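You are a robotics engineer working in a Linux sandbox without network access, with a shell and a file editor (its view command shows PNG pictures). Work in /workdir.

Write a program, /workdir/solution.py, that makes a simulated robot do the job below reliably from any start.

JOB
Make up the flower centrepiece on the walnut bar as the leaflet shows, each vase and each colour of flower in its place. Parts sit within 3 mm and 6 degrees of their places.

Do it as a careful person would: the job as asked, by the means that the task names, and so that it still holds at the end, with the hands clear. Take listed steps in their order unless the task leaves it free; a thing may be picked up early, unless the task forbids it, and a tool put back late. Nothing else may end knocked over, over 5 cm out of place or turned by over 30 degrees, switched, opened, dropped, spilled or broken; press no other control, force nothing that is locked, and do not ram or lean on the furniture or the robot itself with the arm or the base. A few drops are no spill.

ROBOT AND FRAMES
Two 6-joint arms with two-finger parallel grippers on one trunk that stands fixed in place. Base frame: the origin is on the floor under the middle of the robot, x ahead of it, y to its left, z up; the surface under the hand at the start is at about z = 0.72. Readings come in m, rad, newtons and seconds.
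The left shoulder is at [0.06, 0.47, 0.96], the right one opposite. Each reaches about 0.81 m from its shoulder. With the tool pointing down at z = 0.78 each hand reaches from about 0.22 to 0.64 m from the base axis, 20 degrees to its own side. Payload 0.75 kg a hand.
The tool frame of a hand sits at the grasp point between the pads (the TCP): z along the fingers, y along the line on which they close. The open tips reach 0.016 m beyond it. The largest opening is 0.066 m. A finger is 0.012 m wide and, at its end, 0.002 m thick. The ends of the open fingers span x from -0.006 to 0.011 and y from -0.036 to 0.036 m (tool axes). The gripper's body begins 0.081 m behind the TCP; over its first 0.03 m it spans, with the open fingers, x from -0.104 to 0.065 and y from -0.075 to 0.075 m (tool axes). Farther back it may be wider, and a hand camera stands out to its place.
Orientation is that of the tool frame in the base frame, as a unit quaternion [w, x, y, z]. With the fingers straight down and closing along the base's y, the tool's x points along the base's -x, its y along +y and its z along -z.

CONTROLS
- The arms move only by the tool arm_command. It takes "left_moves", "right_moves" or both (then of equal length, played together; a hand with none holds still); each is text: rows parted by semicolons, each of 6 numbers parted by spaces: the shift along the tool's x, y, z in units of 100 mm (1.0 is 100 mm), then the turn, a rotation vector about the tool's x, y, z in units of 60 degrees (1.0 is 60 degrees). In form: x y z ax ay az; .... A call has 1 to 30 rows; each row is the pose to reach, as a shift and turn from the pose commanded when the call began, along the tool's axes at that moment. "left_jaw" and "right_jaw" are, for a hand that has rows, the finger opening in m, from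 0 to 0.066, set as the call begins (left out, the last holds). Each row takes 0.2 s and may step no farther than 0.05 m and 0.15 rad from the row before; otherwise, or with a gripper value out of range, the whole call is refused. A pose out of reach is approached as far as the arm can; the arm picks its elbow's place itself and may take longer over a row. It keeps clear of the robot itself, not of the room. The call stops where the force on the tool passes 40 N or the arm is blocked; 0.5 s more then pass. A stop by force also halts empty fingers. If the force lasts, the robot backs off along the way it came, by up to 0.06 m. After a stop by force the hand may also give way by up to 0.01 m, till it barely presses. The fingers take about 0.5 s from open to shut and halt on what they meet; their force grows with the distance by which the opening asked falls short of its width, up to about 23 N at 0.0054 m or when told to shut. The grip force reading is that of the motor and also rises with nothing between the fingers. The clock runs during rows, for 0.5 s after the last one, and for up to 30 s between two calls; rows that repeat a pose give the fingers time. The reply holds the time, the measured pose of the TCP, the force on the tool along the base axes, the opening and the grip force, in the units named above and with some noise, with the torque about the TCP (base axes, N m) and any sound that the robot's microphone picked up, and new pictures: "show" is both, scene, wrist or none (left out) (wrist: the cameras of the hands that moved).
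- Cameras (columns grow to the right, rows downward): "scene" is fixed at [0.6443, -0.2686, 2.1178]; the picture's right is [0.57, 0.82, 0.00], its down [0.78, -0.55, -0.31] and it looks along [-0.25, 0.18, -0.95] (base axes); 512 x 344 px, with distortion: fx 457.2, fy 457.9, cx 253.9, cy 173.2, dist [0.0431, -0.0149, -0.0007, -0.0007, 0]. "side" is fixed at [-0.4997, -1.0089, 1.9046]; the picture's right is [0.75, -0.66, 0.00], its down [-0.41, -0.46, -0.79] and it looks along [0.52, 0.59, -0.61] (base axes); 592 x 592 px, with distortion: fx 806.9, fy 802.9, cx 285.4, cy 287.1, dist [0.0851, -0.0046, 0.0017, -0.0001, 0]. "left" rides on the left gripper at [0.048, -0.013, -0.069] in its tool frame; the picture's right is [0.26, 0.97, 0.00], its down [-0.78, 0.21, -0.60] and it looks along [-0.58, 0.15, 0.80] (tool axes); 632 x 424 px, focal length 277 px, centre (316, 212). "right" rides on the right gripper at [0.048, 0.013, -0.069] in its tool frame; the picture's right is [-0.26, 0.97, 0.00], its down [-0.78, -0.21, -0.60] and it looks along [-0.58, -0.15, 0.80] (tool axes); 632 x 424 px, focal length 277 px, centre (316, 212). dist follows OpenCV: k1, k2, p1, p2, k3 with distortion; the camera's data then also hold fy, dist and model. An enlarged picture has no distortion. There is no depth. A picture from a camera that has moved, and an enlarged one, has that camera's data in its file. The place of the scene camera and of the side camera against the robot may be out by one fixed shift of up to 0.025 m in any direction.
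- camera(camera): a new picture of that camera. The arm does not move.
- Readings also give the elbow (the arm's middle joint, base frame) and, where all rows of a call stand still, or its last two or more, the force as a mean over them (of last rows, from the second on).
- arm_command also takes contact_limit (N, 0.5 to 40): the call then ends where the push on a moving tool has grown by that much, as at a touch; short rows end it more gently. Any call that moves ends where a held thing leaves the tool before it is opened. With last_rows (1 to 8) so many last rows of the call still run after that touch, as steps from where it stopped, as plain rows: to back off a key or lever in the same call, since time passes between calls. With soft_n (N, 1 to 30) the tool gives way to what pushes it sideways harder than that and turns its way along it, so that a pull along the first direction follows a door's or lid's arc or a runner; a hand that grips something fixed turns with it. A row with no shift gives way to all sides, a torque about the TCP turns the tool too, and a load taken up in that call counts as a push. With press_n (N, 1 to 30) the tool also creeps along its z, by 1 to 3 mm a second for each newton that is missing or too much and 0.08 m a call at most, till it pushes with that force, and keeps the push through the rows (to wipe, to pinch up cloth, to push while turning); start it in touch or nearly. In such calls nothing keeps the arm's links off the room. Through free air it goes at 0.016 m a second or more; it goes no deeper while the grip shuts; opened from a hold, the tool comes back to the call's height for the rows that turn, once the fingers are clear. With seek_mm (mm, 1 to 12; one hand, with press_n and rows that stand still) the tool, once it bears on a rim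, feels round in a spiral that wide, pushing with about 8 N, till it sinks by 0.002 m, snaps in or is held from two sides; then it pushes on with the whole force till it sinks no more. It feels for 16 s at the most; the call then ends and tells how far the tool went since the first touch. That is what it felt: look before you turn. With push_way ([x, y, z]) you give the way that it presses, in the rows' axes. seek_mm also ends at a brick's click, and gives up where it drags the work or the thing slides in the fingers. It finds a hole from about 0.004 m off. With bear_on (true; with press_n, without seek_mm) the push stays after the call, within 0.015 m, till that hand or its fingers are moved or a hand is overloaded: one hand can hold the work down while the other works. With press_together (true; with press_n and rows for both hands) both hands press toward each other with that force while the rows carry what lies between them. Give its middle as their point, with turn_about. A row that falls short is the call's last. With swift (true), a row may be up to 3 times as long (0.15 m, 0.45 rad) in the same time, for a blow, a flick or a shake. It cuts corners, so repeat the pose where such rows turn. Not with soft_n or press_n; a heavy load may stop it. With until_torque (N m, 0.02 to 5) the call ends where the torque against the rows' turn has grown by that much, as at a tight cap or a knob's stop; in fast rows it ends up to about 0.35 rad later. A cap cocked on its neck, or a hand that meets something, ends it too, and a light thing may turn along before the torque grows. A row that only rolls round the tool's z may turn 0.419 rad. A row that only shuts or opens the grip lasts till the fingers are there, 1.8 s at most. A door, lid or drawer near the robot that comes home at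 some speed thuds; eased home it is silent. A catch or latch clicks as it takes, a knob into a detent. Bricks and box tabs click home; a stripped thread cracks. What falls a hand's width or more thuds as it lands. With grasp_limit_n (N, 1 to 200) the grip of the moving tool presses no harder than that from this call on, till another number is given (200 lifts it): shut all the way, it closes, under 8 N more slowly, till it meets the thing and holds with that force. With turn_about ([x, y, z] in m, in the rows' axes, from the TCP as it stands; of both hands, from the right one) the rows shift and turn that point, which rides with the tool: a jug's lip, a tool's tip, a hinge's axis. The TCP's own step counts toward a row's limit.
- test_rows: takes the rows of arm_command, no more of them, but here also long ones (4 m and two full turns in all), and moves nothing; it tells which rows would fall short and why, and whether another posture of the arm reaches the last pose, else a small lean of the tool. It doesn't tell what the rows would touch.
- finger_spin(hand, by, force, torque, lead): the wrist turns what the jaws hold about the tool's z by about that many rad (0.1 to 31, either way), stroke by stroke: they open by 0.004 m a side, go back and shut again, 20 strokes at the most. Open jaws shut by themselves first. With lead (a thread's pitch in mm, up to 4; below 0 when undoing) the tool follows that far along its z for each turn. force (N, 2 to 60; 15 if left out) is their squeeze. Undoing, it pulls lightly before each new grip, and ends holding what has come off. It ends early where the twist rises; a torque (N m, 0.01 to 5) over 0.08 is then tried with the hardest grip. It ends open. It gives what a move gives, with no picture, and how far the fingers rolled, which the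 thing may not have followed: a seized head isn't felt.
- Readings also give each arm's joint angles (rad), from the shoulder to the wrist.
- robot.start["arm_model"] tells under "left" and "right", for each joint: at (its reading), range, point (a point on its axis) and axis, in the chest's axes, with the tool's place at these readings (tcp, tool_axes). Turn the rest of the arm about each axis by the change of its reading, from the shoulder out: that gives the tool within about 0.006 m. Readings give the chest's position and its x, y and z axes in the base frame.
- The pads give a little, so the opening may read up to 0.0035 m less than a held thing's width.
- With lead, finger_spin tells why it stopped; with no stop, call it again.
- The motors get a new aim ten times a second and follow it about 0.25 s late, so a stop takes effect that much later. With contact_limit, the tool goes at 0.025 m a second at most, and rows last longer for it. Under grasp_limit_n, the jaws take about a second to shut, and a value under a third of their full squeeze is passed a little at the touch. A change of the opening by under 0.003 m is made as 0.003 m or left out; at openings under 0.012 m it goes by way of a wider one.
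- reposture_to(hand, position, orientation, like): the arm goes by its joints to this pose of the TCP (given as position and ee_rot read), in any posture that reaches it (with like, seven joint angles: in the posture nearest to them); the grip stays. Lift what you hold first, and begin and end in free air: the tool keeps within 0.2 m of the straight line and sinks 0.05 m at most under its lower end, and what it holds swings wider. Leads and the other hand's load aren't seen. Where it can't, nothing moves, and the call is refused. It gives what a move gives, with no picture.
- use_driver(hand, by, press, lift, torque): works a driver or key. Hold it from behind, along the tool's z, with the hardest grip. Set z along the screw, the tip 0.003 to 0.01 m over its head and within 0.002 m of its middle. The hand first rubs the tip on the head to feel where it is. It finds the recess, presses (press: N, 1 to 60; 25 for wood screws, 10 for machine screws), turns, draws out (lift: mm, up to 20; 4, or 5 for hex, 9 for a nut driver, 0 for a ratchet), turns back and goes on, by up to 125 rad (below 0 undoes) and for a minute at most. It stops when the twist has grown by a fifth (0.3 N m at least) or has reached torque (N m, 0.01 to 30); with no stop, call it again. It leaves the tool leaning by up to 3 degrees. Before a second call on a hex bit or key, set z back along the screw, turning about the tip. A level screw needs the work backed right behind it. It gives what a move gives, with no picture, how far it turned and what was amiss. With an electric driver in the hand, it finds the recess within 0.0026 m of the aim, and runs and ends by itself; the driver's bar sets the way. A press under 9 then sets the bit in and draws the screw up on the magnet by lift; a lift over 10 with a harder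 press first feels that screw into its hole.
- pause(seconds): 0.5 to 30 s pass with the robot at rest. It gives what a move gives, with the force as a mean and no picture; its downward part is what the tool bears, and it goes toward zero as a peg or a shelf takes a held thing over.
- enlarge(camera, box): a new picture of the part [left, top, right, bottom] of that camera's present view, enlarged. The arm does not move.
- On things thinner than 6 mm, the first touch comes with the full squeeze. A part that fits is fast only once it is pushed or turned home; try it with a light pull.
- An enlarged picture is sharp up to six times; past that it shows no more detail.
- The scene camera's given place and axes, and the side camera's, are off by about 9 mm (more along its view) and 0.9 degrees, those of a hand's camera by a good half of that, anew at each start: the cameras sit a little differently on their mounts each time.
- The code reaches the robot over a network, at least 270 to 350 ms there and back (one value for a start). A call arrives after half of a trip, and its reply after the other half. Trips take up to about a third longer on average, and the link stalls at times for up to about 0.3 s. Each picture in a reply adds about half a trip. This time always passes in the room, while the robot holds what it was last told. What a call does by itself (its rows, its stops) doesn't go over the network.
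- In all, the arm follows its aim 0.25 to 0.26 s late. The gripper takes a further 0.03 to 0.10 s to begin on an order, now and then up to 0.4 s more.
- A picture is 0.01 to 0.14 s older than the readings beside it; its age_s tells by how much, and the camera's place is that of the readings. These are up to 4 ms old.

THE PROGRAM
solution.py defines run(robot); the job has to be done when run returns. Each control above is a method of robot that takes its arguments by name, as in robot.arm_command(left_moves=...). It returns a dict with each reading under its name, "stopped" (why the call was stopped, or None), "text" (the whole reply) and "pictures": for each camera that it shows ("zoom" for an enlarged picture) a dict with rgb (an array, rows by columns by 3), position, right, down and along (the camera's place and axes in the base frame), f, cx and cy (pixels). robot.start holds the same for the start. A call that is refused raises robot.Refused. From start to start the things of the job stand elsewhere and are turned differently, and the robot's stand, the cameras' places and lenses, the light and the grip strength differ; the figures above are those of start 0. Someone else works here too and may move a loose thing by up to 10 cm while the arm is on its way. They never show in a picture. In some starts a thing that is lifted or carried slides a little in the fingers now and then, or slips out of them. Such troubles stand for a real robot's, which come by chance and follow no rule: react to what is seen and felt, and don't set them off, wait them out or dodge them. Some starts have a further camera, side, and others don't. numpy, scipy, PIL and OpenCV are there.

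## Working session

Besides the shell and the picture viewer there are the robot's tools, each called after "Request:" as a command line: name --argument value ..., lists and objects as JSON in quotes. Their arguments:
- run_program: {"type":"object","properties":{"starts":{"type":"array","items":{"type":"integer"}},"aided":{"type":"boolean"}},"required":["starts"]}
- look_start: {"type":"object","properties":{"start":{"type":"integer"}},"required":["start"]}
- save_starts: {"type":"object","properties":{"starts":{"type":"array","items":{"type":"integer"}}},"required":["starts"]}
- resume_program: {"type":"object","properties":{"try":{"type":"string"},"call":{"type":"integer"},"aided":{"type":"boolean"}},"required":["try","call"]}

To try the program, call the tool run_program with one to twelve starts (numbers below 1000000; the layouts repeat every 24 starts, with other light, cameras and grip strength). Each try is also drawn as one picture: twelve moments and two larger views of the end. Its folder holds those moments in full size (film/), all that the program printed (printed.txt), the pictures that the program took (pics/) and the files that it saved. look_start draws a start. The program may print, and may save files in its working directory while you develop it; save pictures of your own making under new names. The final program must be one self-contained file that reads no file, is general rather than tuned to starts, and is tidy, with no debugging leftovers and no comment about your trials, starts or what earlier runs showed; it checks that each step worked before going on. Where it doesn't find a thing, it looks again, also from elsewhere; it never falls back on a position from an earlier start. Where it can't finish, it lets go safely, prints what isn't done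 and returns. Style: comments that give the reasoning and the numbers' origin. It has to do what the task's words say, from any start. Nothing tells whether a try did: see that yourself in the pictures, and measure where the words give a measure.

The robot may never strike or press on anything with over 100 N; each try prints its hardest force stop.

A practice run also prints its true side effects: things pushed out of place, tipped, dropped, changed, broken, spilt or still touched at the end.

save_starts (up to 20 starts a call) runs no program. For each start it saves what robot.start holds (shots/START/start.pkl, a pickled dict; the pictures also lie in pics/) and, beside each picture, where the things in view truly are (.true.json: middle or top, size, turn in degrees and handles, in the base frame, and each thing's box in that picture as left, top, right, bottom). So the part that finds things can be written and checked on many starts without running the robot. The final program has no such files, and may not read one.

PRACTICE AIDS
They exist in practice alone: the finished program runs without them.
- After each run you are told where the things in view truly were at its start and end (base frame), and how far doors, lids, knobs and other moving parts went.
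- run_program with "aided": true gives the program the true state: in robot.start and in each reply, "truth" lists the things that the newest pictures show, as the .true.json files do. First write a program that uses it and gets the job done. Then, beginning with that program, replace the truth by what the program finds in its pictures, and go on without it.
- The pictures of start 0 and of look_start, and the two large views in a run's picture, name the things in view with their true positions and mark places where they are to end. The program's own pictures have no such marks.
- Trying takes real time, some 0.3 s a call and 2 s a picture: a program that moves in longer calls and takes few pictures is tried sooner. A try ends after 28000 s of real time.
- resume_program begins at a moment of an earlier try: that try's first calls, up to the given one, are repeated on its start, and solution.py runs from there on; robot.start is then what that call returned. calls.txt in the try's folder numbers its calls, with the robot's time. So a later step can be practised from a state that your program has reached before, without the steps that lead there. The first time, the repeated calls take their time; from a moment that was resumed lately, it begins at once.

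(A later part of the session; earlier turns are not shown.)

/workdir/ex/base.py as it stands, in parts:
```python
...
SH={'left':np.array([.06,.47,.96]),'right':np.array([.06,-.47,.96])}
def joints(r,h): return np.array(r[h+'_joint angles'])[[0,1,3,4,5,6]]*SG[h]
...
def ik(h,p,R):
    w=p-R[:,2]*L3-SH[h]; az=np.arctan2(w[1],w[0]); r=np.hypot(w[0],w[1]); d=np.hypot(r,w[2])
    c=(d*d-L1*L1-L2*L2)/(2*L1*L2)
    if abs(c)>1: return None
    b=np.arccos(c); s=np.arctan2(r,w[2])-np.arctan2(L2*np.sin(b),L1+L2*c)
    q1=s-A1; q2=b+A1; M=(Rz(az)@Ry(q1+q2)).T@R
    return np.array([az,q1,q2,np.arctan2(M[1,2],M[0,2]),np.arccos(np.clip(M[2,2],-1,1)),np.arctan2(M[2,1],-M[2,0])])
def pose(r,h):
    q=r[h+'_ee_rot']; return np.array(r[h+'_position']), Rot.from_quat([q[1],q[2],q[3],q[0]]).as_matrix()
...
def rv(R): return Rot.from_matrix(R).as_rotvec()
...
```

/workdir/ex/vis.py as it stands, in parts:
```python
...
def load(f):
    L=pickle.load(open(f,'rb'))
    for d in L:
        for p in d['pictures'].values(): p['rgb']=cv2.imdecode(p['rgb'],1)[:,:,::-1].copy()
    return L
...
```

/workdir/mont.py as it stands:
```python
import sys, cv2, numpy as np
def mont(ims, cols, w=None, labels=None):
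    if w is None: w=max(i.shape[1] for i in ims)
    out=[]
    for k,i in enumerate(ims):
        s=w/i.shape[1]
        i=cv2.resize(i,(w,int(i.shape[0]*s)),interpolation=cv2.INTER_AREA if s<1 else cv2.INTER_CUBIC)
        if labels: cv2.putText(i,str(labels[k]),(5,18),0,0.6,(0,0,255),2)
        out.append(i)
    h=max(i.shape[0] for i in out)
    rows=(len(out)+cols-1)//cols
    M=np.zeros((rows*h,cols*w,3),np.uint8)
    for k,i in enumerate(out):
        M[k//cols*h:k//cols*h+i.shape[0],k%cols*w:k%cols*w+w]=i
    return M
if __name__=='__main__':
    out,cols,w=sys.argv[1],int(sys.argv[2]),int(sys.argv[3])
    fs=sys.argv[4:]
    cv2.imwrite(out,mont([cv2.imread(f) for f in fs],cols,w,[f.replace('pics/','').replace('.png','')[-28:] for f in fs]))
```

Request:
run_program --starts '[1,7,22]'

```text
start 1: the program ran to its end; ended at 243 s after 152 calls; force stops 0; side effects: none; picture: runs/009_start1/film.png
truly, at the start (base frame, m): walnut bar middle [0.604, -0.077, 0.735], turned -95.0 degrees; short bud vase middle [0.705, 0.286, 0.757], turned -113.0 degrees; chrysanthemum middle [0.527, -0.386, 0.795], turned -99.0 degrees; tall bud vase middle [0.625, 0.332, 0.772], turned -66.0 degrees; chrysanthemum middle [0.574, -0.452, 0.795], turned -99.0 degrees; short bud vase middle [0.507, 0.335, 0.757], turned -85.0 degrees; chrysanthemum middle [0.471, -0.377, 0.795], turned -99.0 degrees; tall bud vase middle [0.605, 0.205, 0.772], turned -82.0 degrees; chrysanthemum middle [0.462, -0.434, 0.795], turned -99.0 degrees; short bud vase middle [0.557, 0.262, 0.757], turned -70.0 degrees; chrysanthemum middle [0.63, -0.461, 0.795], turned -99.0 degrees; tall bud vase middle [0.756, 0.194, 0.772], turned -118.0 degrees; chrysanthemum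 middle [0.64, -0.404, 0.795], turned -99.0 degrees; short bud vase middle [0.651, 0.148, 0.757], turned -101.0 degrees; chrysanthemum middle [0.518, -0.443, 0.795], turned -99.0 degrees; candle cup middle [0.48, -0.007, 0.737], turned -72.0 degrees
truly, at the end (base frame, m): walnut bar middle [0.604, -0.077, 0.735], turned -95.0 degrees; short bud vase middle [0.705, 0.286, 0.757], turned -113.0 degrees; chrysanthemum middle [0.527, -0.386, 0.795], turned -99.0 degrees; tall bud vase middle [0.625, 0.332, 0.772], turned -66.0 degrees; chrysanthemum middle [0.574, -0.452, 0.795], turned -99.0 degrees; short bud vase middle [0.507, 0.335, 0.757], turned -85.0 degrees; chrysanthemum middle [0.471, -0.377, 0.795], turned -99.0 degrees; tall bud vase middle [0.605, 0.205, 0.772], turned -82.0 degrees; chrysanthemum middle [0.462, -0.434, 0.795], turned -99.0 degrees; short bud vase middle [0.557, 0.262, 0.757], turned -70.0 degrees; chrysanthemum middle [0.63, -0.461, 0.795], turned -99.0 degrees; tall bud vase middle [0.756, 0.194, 0.772], turned -118.0 degrees; chrysanthemum middle [0.64, -0.404, 0.795], turned -99.0 degrees; short bud vase middle [0.651, 0.148, 0.757], turned -101.0 degrees; chrysanthemum middle [0.518, -0.443, 0.795], turned -99.0 degrees; candle cup middle [0.48, -0.007, 0.737], turned -72.0 degrees

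start 7: the program ran to its end; ended at 252 s after 152 calls; force stops 0; side effects: none; picture: runs/009_start7/film.png
truly, at the start (base frame, m): walnut bar middle [0.585, -0.029, 0.735], turned -101.0 degrees; short bud vase middle [0.668, 0.313, 0.757], turned -114.0 degrees; chrysanthemum middle [0.507, -0.327, 0.795], turned -119.0 degrees; tall bud vase middle [0.747, 0.308, 0.772], turned -116.0 degrees; chrysanthemum middle [0.529, -0.405, 0.795], turned -119.0 degrees; short bud vase middle [0.553, 0.38, 0.757], turned -107.0 degrees; chrysanthemum middle [0.457, -0.299, 0.795], turned -119.0 degrees; tall bud vase middle [0.53, 0.272, 0.772], turned -88.0 degrees; chrysanthemum middle [0.429, -0.35, 0.795], turned -119.0 degrees; short bud vase middle [0.634, 0.244, 0.757], turned -94.0 degrees; chrysanthemum middle [0.579, -0.432, 0.795], turned -119.0 degrees; tall bud vase middle [0.632, 0.197, 0.772], turned -113.0 degrees; chrysanthemum middle [0.607, -0.381, 0.795], turned -119.0 degrees; short bud vase middle [0.5, 0.205, 0.757], turned -84.0 degrees; chrysanthemum middle [0.479, -0.378, 0.795], turned -119.0 degrees; candle cup middle [0.426, 0.015, 0.737], turned -84.0 degrees
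truly, at the end (base frame, m): walnut bar middle [0.585, -0.029, 0.735], turned -101.0 degrees; short bud vase middle [0.668, 0.313, 0.757], turned -114.0 degrees; chrysanthemum middle [0.507, -0.327, 0.795], turned -119.0 degrees; tall bud vase middle [0.747, 0.308, 0.772], turned -116.0 degrees; chrysanthemum middle [0.529, -0.405, 0.795], turned -119.0 degrees; short bud vase middle [0.553, 0.38, 0.757], turned -107.0 degrees; chrysanthemum middle [0.457, -0.299, 0.795], turned -119.0 degrees; tall bud vase middle [0.53, 0.272, 0.772], turned -88.0 degrees; chrysanthemum middle [0.429, -0.35, 0.795], turned -119.0 degrees; short bud vase middle [0.634, 0.244, 0.757], turned -94.0 degrees; chrysanthemum middle [0.579, -0.432, 0.795], turned -119.0 degrees; tall bud vase middle [0.632, 0.197, 0.772], turned -113.0 degrees; chrysanthemum middle [0.607, -0.381, 0.795], turned -119.0 degrees; short bud vase middle [0.5, 0.205, 0.757], turned -84.0 degrees; chrysanthemum middle [0.479, -0.378, 0.795], turned -119.0 degrees; candle cup middle [0.426, 0.015, 0.737], turned -84.0 degrees

start 22: the program ran to its end; ended at 247 s after 152 calls; force stops 0; side effects: none; picture: runs/009_start22/film.png
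truly, at the start (base frame, m): walnut bar middle [0.635, -0.1, 0.735], turned -101.0 degrees; short bud vase middle [0.517, 0.203, 0.757], turned -127.0 degrees; chrysanthemum middle [0.555, -0.41, 0.795], turned -66.0 degrees; tall bud vase middle [0.74, 0.279, 0.772], turned -78.0 degrees; chrysanthemum middle [0.631, -0.44, 0.795], turned -66.0 degrees; short bud vase middle [0.517, 0.289, 0.757], turned -71.0 degrees; chrysanthemum middle [0.503, -0.434, 0.795], turned -66.0 degrees; tall bud vase middle [0.573, 0.214, 0.772], turned -72.0 degrees; chrysanthemum middle [0.526, -0.487, 0.795], turned -66.0 degrees; short bud vase middle [0.66, 0.271, 0.757], turned -70.0 degrees; chrysanthemum middle [0.683, -0.417, 0.795], turned -66.0 degrees; tall bud vase middle [0.644, 0.135, 0.772], turned -85.0 degrees; chrysanthemum middle [0.659, -0.364, 0.795], turned -66.0 degrees; short bud vase middle [0.699, 0.159, 0.757], turned -98.0 degrees; chrysanthemum middle [0.579, -0.463, 0.795], turned -66.0 degrees; candle cup middle [0.425, -0.033, 0.737], turned -60.0 degrees
truly, at the end (base frame, m): walnut bar middle [0.635, -0.1, 0.735], turned -101.0 degrees; short bud vase middle [0.517, 0.203, 0.757], turned -127.0 degrees; chrysanthemum middle [0.555, -0.41, 0.795], turned -66.0 degrees; tall bud vase middle [0.74, 0.279, 0.772], turned -78.0 degrees; chrysanthemum middle [0.631, -0.44, 0.795], turned -66.0 degrees; short bud vase middle [0.517, 0.289, 0.757], turned -71.0 degrees; chrysanthemum middle [0.503, -0.434, 0.795], turned -66.0 degrees; tall bud vase middle [0.573, 0.214, 0.772], turned -72.0 degrees; chrysanthemum middle [0.526, -0.487, 0.795], turned -66.0 degrees; short bud vase middle [0.66, 0.271, 0.757], turned -70.0 degrees; chrysanthemum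 middle [0.683, -0.417, 0.795], turned -66.0 degrees; tall bud vase middle [0.644, 0.135, 0.772], turned -85.0 degrees; chrysanthemum middle [0.659, -0.364, 0.795], turned -66.0 degrees; short bud vase middle [0.699, 0.159, 0.757], turned -98.0 degrees; chrysanthemum middle [0.579, -0.463, 0.795], turned -66.0 degrees; candle cup middle [0.425, -0.033, 0.737], turned -60.0 degrees
```

```bash
cd /workdir; python3 ex/a5.py
```

```text
009_start1/ll | 4.6 1.5 (3.0) | 6.2 0.8 2.5 -17.9 (2.7) | 37.0 -8.4 -9.4 41.0 (3.1) | 4.6 0.8 -25.0 -5.1 (6.9) | 1.5 -0.5 -3.2 -1.5 (4.0) | 2.7 2.0 (9.3)
[[  0.   -0.2  -1.4  -1.1  -1.2  -1.4  -1.9  -2.6  -2.8  -4.1  -5.2  -5.6  -6.   -6.1  -6.3  -6.7  -7.8  -8.   -9.3 -10.7 -12.5 -12.8 -11.8 -13.7]
 [  0.   -0.9  -2.4  -1.9  -2.2  -2.5  -4.6  -5.2  -5.5  -6.   -7.6  -6.6  -8.6  -8.8  -9.7  -9.6  -9.7 -10.  -16.1 -17.  -16.8 -16.7 -16.2 -17.5]
 [  0.    1.5   5.5   4.9   4.8   4.9   5.2   5.9   5.7   6.    8.6   6.1   7.9   8.    9.2   9.3   8.4   8.6  17.9  18.8  17.9  17.   15.6  16.8]
 [  0.    0.1   0.6 -11.7 -11.6 -11.6 -11.5 -11.2 -11.1 -11.1 -10.6 -10.   -9.8  -9.7  -9.6 -10.9 -10.5 -10.5 -11.9 -11.4  -9.9  -9.9 -13.3 -12.6]
 [  0.   -0.6  -3.   -2.   -1.6  -1.4   0.4   0.3   0.8   1.2   0.4   7.8   5.2   5.3   5.    6.4   7.4   7.5   3.2   3.3  10.1  10.9  11.9  12.1]
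 [  0.   -0.3  -1.8   1.6   1.5   1.3   1.    0.2   0.    0.7  -0.7  -1.5  -3.9  -4.1  -4.4  -4.3  -5.5  -5.6  -5.   -6.5 -10.9 -11.2  -9.3 -11.4]]
[ 0.      5.2376  3.2794  0.3674  0.0684 -0.0062] [ 0.      8.5844  3.7479 -0.117   0.3648  0.0029]
009_start1/lr | 5.4 1.6 (2.1) | 3.6 1.3 2.4 -6.6 (1.7) | 5.2 1.0 -1.6 5.9 (3.3) | 4.8 -9.9 -2.8 -2.5 (5.5) | 1.3 6.2 3.2 0.5 (4.2) | 3.4 3.6 (6.8)
[[  0.   -0.2  -2.9  -2.9  -4.   -4.3  -5.4  -5.6  -5.7  -5.5  -4.9  -5.4  -6.   -8.3  -8.4  -8.7 -10.8 -11.1 -10.4 -10.5 -10.5 -10.3 -10.4 -12.6]
 [  0.    0.2   1.1   3.    3.9   4.2   4.2   4.4   4.8   5.2   5.7   8.3   8.    8.2   8.2   8.7   8.7   8.9   9.8  10.   12.3  12.8  13.2  13.8]
 [  0.   -1.   -1.3  -3.9  -5.5  -6.4  -7.2  -6.7  -6.9  -8.   -8.   -8.1  -9.3  -8.8  -9.3 -10.1  -9.8  -9.8 -11.4 -11.8 -12.6 -13.  -14.1 -15.5]
 [  0.   -2.   -1.9  -6.   -6.5  -7.8  -8.9  -2.4  -2.1  -3.8   4.1   9.6  10.1  17.4  16.4  15.7  31.3  32.    8.9   8.5   7.4  14.5  12.8  10.8]
 [  0.    0.5   0.2   0.1   0.4   0.9  -4.9  -7.1  -7.   -7.   -8.6  -6.7  -6.8  -7.1  -6.9  -6.6  -6.3  -6.1 -16.9 -16.7 -15.3 -16.5 -16.2 -11.6]
 [  0.    2.    1.    5.8   7.4   8.7  10.8   5.5   5.1   7.1   8.6   3.6   2.9  -4.4  -3.4  -2.7 -18.  -18.9   6.5   6.8   6.2   8.4  10.3  12.3]]
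[0.     4.7979 3.3973 0.0806 0.336  0.0026] [ 0.      6.6094  3.4449 -0.2589  0.1029 -0.0028]
009_start22/l | 4.4 -0.2 (2.6) | 5.1 0.9 3.0 -21.6 (3.5) | 30.2 -6.6 -15.5 60.6 (3.7) | 5.5 -7.8 -22.6 -2.8 (7.6) | 3.4 -1.5 -1.5 0.9 (2.9) | 4.0 0.2 (8.9)
009_start22/r | 4.0 2.4 (2.6) | 4.5 1.1 1.9 -3.8 (2.7) | 9.2 -0.7 1.3 -4.7 (3.5) | 2.1 -2.0 8.0 -5.1 (5.9) | 1.3 4.5 -0.2 1.7 (4.1) | 4.0 6.2 (6.3)
009_start7/ll | 5.7 0.6 (2.9) | 10.3 -0.1 3.5 -23.4 (3.3) | 138.6 -38.7 -10.3 40.9 (5.1) | 1.7 6.6 -16.1 -6.8 (5.5) | 3.1 0.0 -0.2 3.0 (4.8) | 6.5 1.7 (5.8)
009_start7/lr | 5.3 2.2 (2.7) | 2.1 1.6 2.4 -7.5 (2.4) | 2.4 1.8 -3.8 13.4 (3.1) | 2.9 7.2 -0.9 -6.6 (6.1) | 2.3 0.0 2.2 0.8 (4.5) | 2.3 4.7 (7.7)
```

```bash
cd /workdir; cat > ex/a6.py <<'E'
from vis import *
import glob
for f in sorted(glob.glob('runs/009*/log.pkl'))[:2]:
    L=pickle.load(open(f,'rb'))
    for h in SH:
        F=[d for d in L if d['tag']=='fine' and d['hand']==h]
        print(f,h,ik(h,*F[0]['cmd'][h]), F[1]['time']-F[0]['time'])
        print(np.round(np.array([pose(d,h)[0]-d['cmd'][h][0] for d in F]).T*1000,1))
        print(np.round(np.array([rv(d['cmd'][h][1].T@pose(d,h)[1]) for d in F]).T*1000).astype(int))
        print(np.round(np.array([joints(d,h)-ik(h,*d['cmd'][h]) for d in F]).T*1000).astype(int))
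print(F[3]['text'])
E
python3 ex/a6.py | head -60
```

```text
runs/009_start1/log.pkl left [-1.0263  0.6286  1.0032  0.0875  1.149  -0.3717] 1.0
[[  3.6   3.8   3.6   2.2   2.5   2.9   2.9   2.9   3.2   3.    2.7   2.6   2.9   3.3   3.5   3.4   3.4   3.7   2.6   2.3   1.6   1.9   2.3   1.7]
 [  2.    2.2   2.2   1.3   1.3   1.3   1.6   1.5   1.5   1.3   1.3   2.    1.9   1.9   2.    2.1   1.8   1.8   2.3   2.1   2.6   2.5   2.5   2.2]
 [ -9.2  -9.3  -9.8 -10.1 -10.  -10.   -9.1  -9.   -8.9  -8.8  -8.7  -9.   -8.4  -8.3  -8.3  -8.6  -8.4  -8.3  -7.9  -7.8  -8.   -7.9  -7.9  -7.6]]
[[-13 -14 -14  -4  -5  -5  -6  -6  -6  -7  -7 -10 -10 -10 -10 -10 -11 -11  -9 -10 -13 -13 -11 -12]
 [ 12  11  11  15  14  13  13  12  11  11  10  15  12  11  10  11  11  10   9   8  13  12  13  12]
 [ -3  -2  -2  -4  -4  -3  -3  -3  -3  -1   0  -1  -2  -2  -2  -2  -2  -1   0   1  -1  -1  -1  -1]]
[[ 3  4  4  5  5  6  4  5  5  5  5  6  4  5  5  6  4  5  4  5  3  4  4  3]
 [17 16 16 17 15 16 15 16 14 15 15 16 14 15 13 14 13 14 10 11  9 10 10 11]
 [-1  0  1  0  0 -1  1  0  0  1  1  0  0 -1  1  0  1  2  6  6  6  5  5  4]
 [ 9  9 10 -2 -1 -1  0  0  1  1  2  2  3  3  4  4  5  5  6  6  7  7  8  8]
 [ 1  1 -2 -2 -1 -1 -2 -2 -3 -3 -2  3  2  2  1  1 -2 -2 -3 -4  2  2  1  1]
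 [-2 -2 -2 -1  2  2  3  3  4  4  5  3  3  3  4  2  3  3  1  1 -2 -2 -1 -3]]
runs/009_start1/log.pkl right [ 0.5637  0.4066  1.681   1.1919  0.3587 -1.3568] 1.0
[[-4.9 -5.1 -4.4 -4.2 -3.9 -4.1 -2.9 -2.9 -3.1 -3.4 -3.6 -4.1 -4.  -3.5 -3.7 -3.9 -3.4 -3.7 -2.5 -2.7 -3.2 -3.3 -3.5 -3.6]
 [ 2.3  2.5  1.5  1.9  1.8  2.   1.2  1.3  1.4  1.8  2.4  2.8  2.9  2.2  2.4  2.6  2.4  2.5  1.3  1.5  1.9  2.4  2.7  2.4]
 [-1.1 -0.9 -1.2 -1.5 -1.3 -1.2 -0.7 -0.6 -0.6 -0.5 -0.2 -1.4 -0.7 -0.5 -0.4 -0.3  0.5  0.5 -0.4 -0.3 -1.4 -1.  -0.9 -0.8]]
[[-11 -12 -10 -11 -11 -12  -6  -5  -6  -7  -7 -10 -10 -10 -10 -11 -12 -13  -2  -3  -5  -5  -6  -9]
 [  7   7   8   9   9   9   8   6   6   7   4   5   4   2   3   3  -2  -2   4   4   6   4   4   6]
 [ -1  -2  -2  -3  -3  -4  -4  -4  -5  -6   1   1  -1  -1  -2  -3  -4  -5  -3  -4  -7   1   0   0]]
[[  7   8   4   5   3   4   4   5   5   6   6   7   6   5   5   6   4   5   5   6   6   7   7   7]
 [ -4  -4  -3  -1  -2  -2  -3  -3  -3  -3  -4  -2  -1  -1  -2  -2  -3  -3  -4  -2  -2  -2  -3  -1]
 [  5   5   4   2   3   2   3   3   4   2   3   3   2   2   3   3   4   3   4   4   5   3   4   4]
 [-14 -14 -17 -17 -18 -18 -19 -19 -20 -20 -10 -10  -4  -4  -5  -5  10  10 -11 -11 -13  -5  -6  -6]
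 [  6   7   7   8   8   9   2   1   1   2   2   5   5   6   6   7   7   8  -1  -2  -2  -1  -1   2]
 [ 15  14  14  15  15  14  17  16  16  15  15  14   7   6   6   5 -11 -12   9   8   8   7   7   6]]
runs/009_start22/log.pkl left [-1.0263  0.6286  1.0032  0.0875  1.149  -0.3717] 1.0
[[  2.9   1.4   1.7   1.8   2.1   2.    2.3   2.    2.    2.4   1.8   1.9   2.1   2.4   1.5   1.5  -0.3  -0.    0.7   1.    1.7   2.    2.3   2.5]
 [  0.1  -0.3  -0.1   0.7   0.7   0.7   0.8   0.6   0.5   0.7   1.3   1.2   1.4   1.2   0.7   0.6   2.5   2.5   2.5   2.4   1.7   1.8   1.9   1.9]
 [ -9.4  -8.6  -8.7  -9.1  -9.1  -8.6  -8.6  -9.2  -9.3  -9.3  -9.3  -9.   -9.   -9.1  -9.6  -9.7 -10.6 -10.2  -9.9  -9.8  -9.8  -9.8  -9.8  -9.7]]
[[-15  -6  -7  -9  -9 -10  -8  -8  -9  -9 -10 -11 -11 -12 -12 -13 -15 -15 -14 -14 -12 -12 -13 -13]
 [  9  13  12  12  12  11  12  11  10  10  14  13  12  10   9   8  23  22  21  20  15  14  13  13]
 [  2  -2  -2  -1  -1  -1  -1  -1   0   0  -1   0   0   1   1   1  -2  -2  -2  -1   1   1   1   2]]
[[ 0  1  1  2  2  3  3  2  2  3  1  2  2  2  0  1  1  2  0  1  1  2  2  3]
 [22 20 18 17 17 15 15 16 16 15 15 16 14 15 15 14 14 15 15 16 16 16 16 17]
 [-8 -7 -6 -3 -3 -1 -1  2  2  1  1  0  2  1  4  3  3  0  0 -1  1  0  0  1]
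 [11  0  1  1  2  2  3  3  4  4  5  5  6  8  9  9  5  5  6  6  7  7  8  8]
 [ 3  3  2  0 -1 -1 -2 -4 -5 -5  1  1  0 -1 -4 -4  9 11 10 10  3  3  2  2]
 [ 0 -2 -1 -1  0  0  0 -2 -1 -1  0 -2 -1 -2 -3 -3 -2 -2 -1 -1  0  0  1  1]]
runs/009_start22/log.pkl right [ 0.5637  0.4066  1.681   1.1919  0.3587 -1.3568] 1.0999999999999943
[[-2.7 -2.6 -2.8 -3.  -3.2 -3.4 -3.7 -4.  -4.1 -3.1 -3.3 -3.2 -3.2 -2.9 -1.8 -1.9 -2.3 -2.6 -3.2 -3.3 -3.4 -3.2 -2.6 -3. ]
 [-0.2  0.1  0.5  0.7  1.   1.4  1.7  1.8  2.3  1.2  1.3  1.   1.   1.3  1.   1.1  1.3  1.5  1.9  2.2  2.5  2.   2.3  2.3]
 [ 0.1 -0.4 -0.1  0.  -0.4  0.   0.3  0.3 -0.3 -0.3 -0.4 -0.3 -0.3 -0.5 -0.3 -0.1 -0.1 -0.   0.5 -0.7 -1.1 -1.4  0.  -0.2]]
[[ -4  -5  -4  -4  -7  -9 -10  -9  -9  -6  -7  -7  -8  -9  -5  -3  -4  -6  -5  -8  -8 -11  -9  -9]
 [  8   8   9   6   9   7   5   6   4   4   7   7   5   6   4   3   3   7   3   6   6   5   0   1]
 [ -1  -8  -5  -8  -6  -1   0  -2  -4  -8  -8  -7  -4  -6   0   0  -2  -3   1  -3  -3  -4  -5  -9]]
[[  1   2   2   3   3   4   4   5   5   5   5   2   2   3   3   4   4   5   4   5   5   4   4   5]
 [ -6  -4  -5  -5  -4  -4  -5  -5  -4  -3  -4  -4  -5  -1  -2  -2  -3  -3  -4  -2  -2   0  -1  -1]
 [  5   3   2   2   3   3   4   3   4   4   3   3   4   1   2   2   3   3   2   2   1   1   2   2]
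 [-23 -28 -25 -25 -25 -19 -15 -15 -11 -13 -15 -15 -13 -15 -16 -16 -17 -17 -12 -16 -15 -13   5   0]
 [  2   3   3   4   4   5   5   6   6   4   6   8   8   9   2   3   3   4   4   5   5   6   5   6]
 [ 20  19  19  18  18  17  17  16   7   8   8   7   7   8  17  16  16  15  15  14  14  11  -7  -6]]
time: 160.1
left_position: [0.2481, 0.4738, 1.0762]
left_ee_rot: [0.089, -0.001, 0.996, -0.01]
left_force: [-0.8, 1.2, 0.0]
left_wrist_torque: [0.0, 0.03, -0.01]
left_grip_width: 0.0659
left_grasp_force: 0.0
left_joint angles: [-0.051, -0.686, 0.0, 2.114, 0.03, 1.539, -0.049]
```

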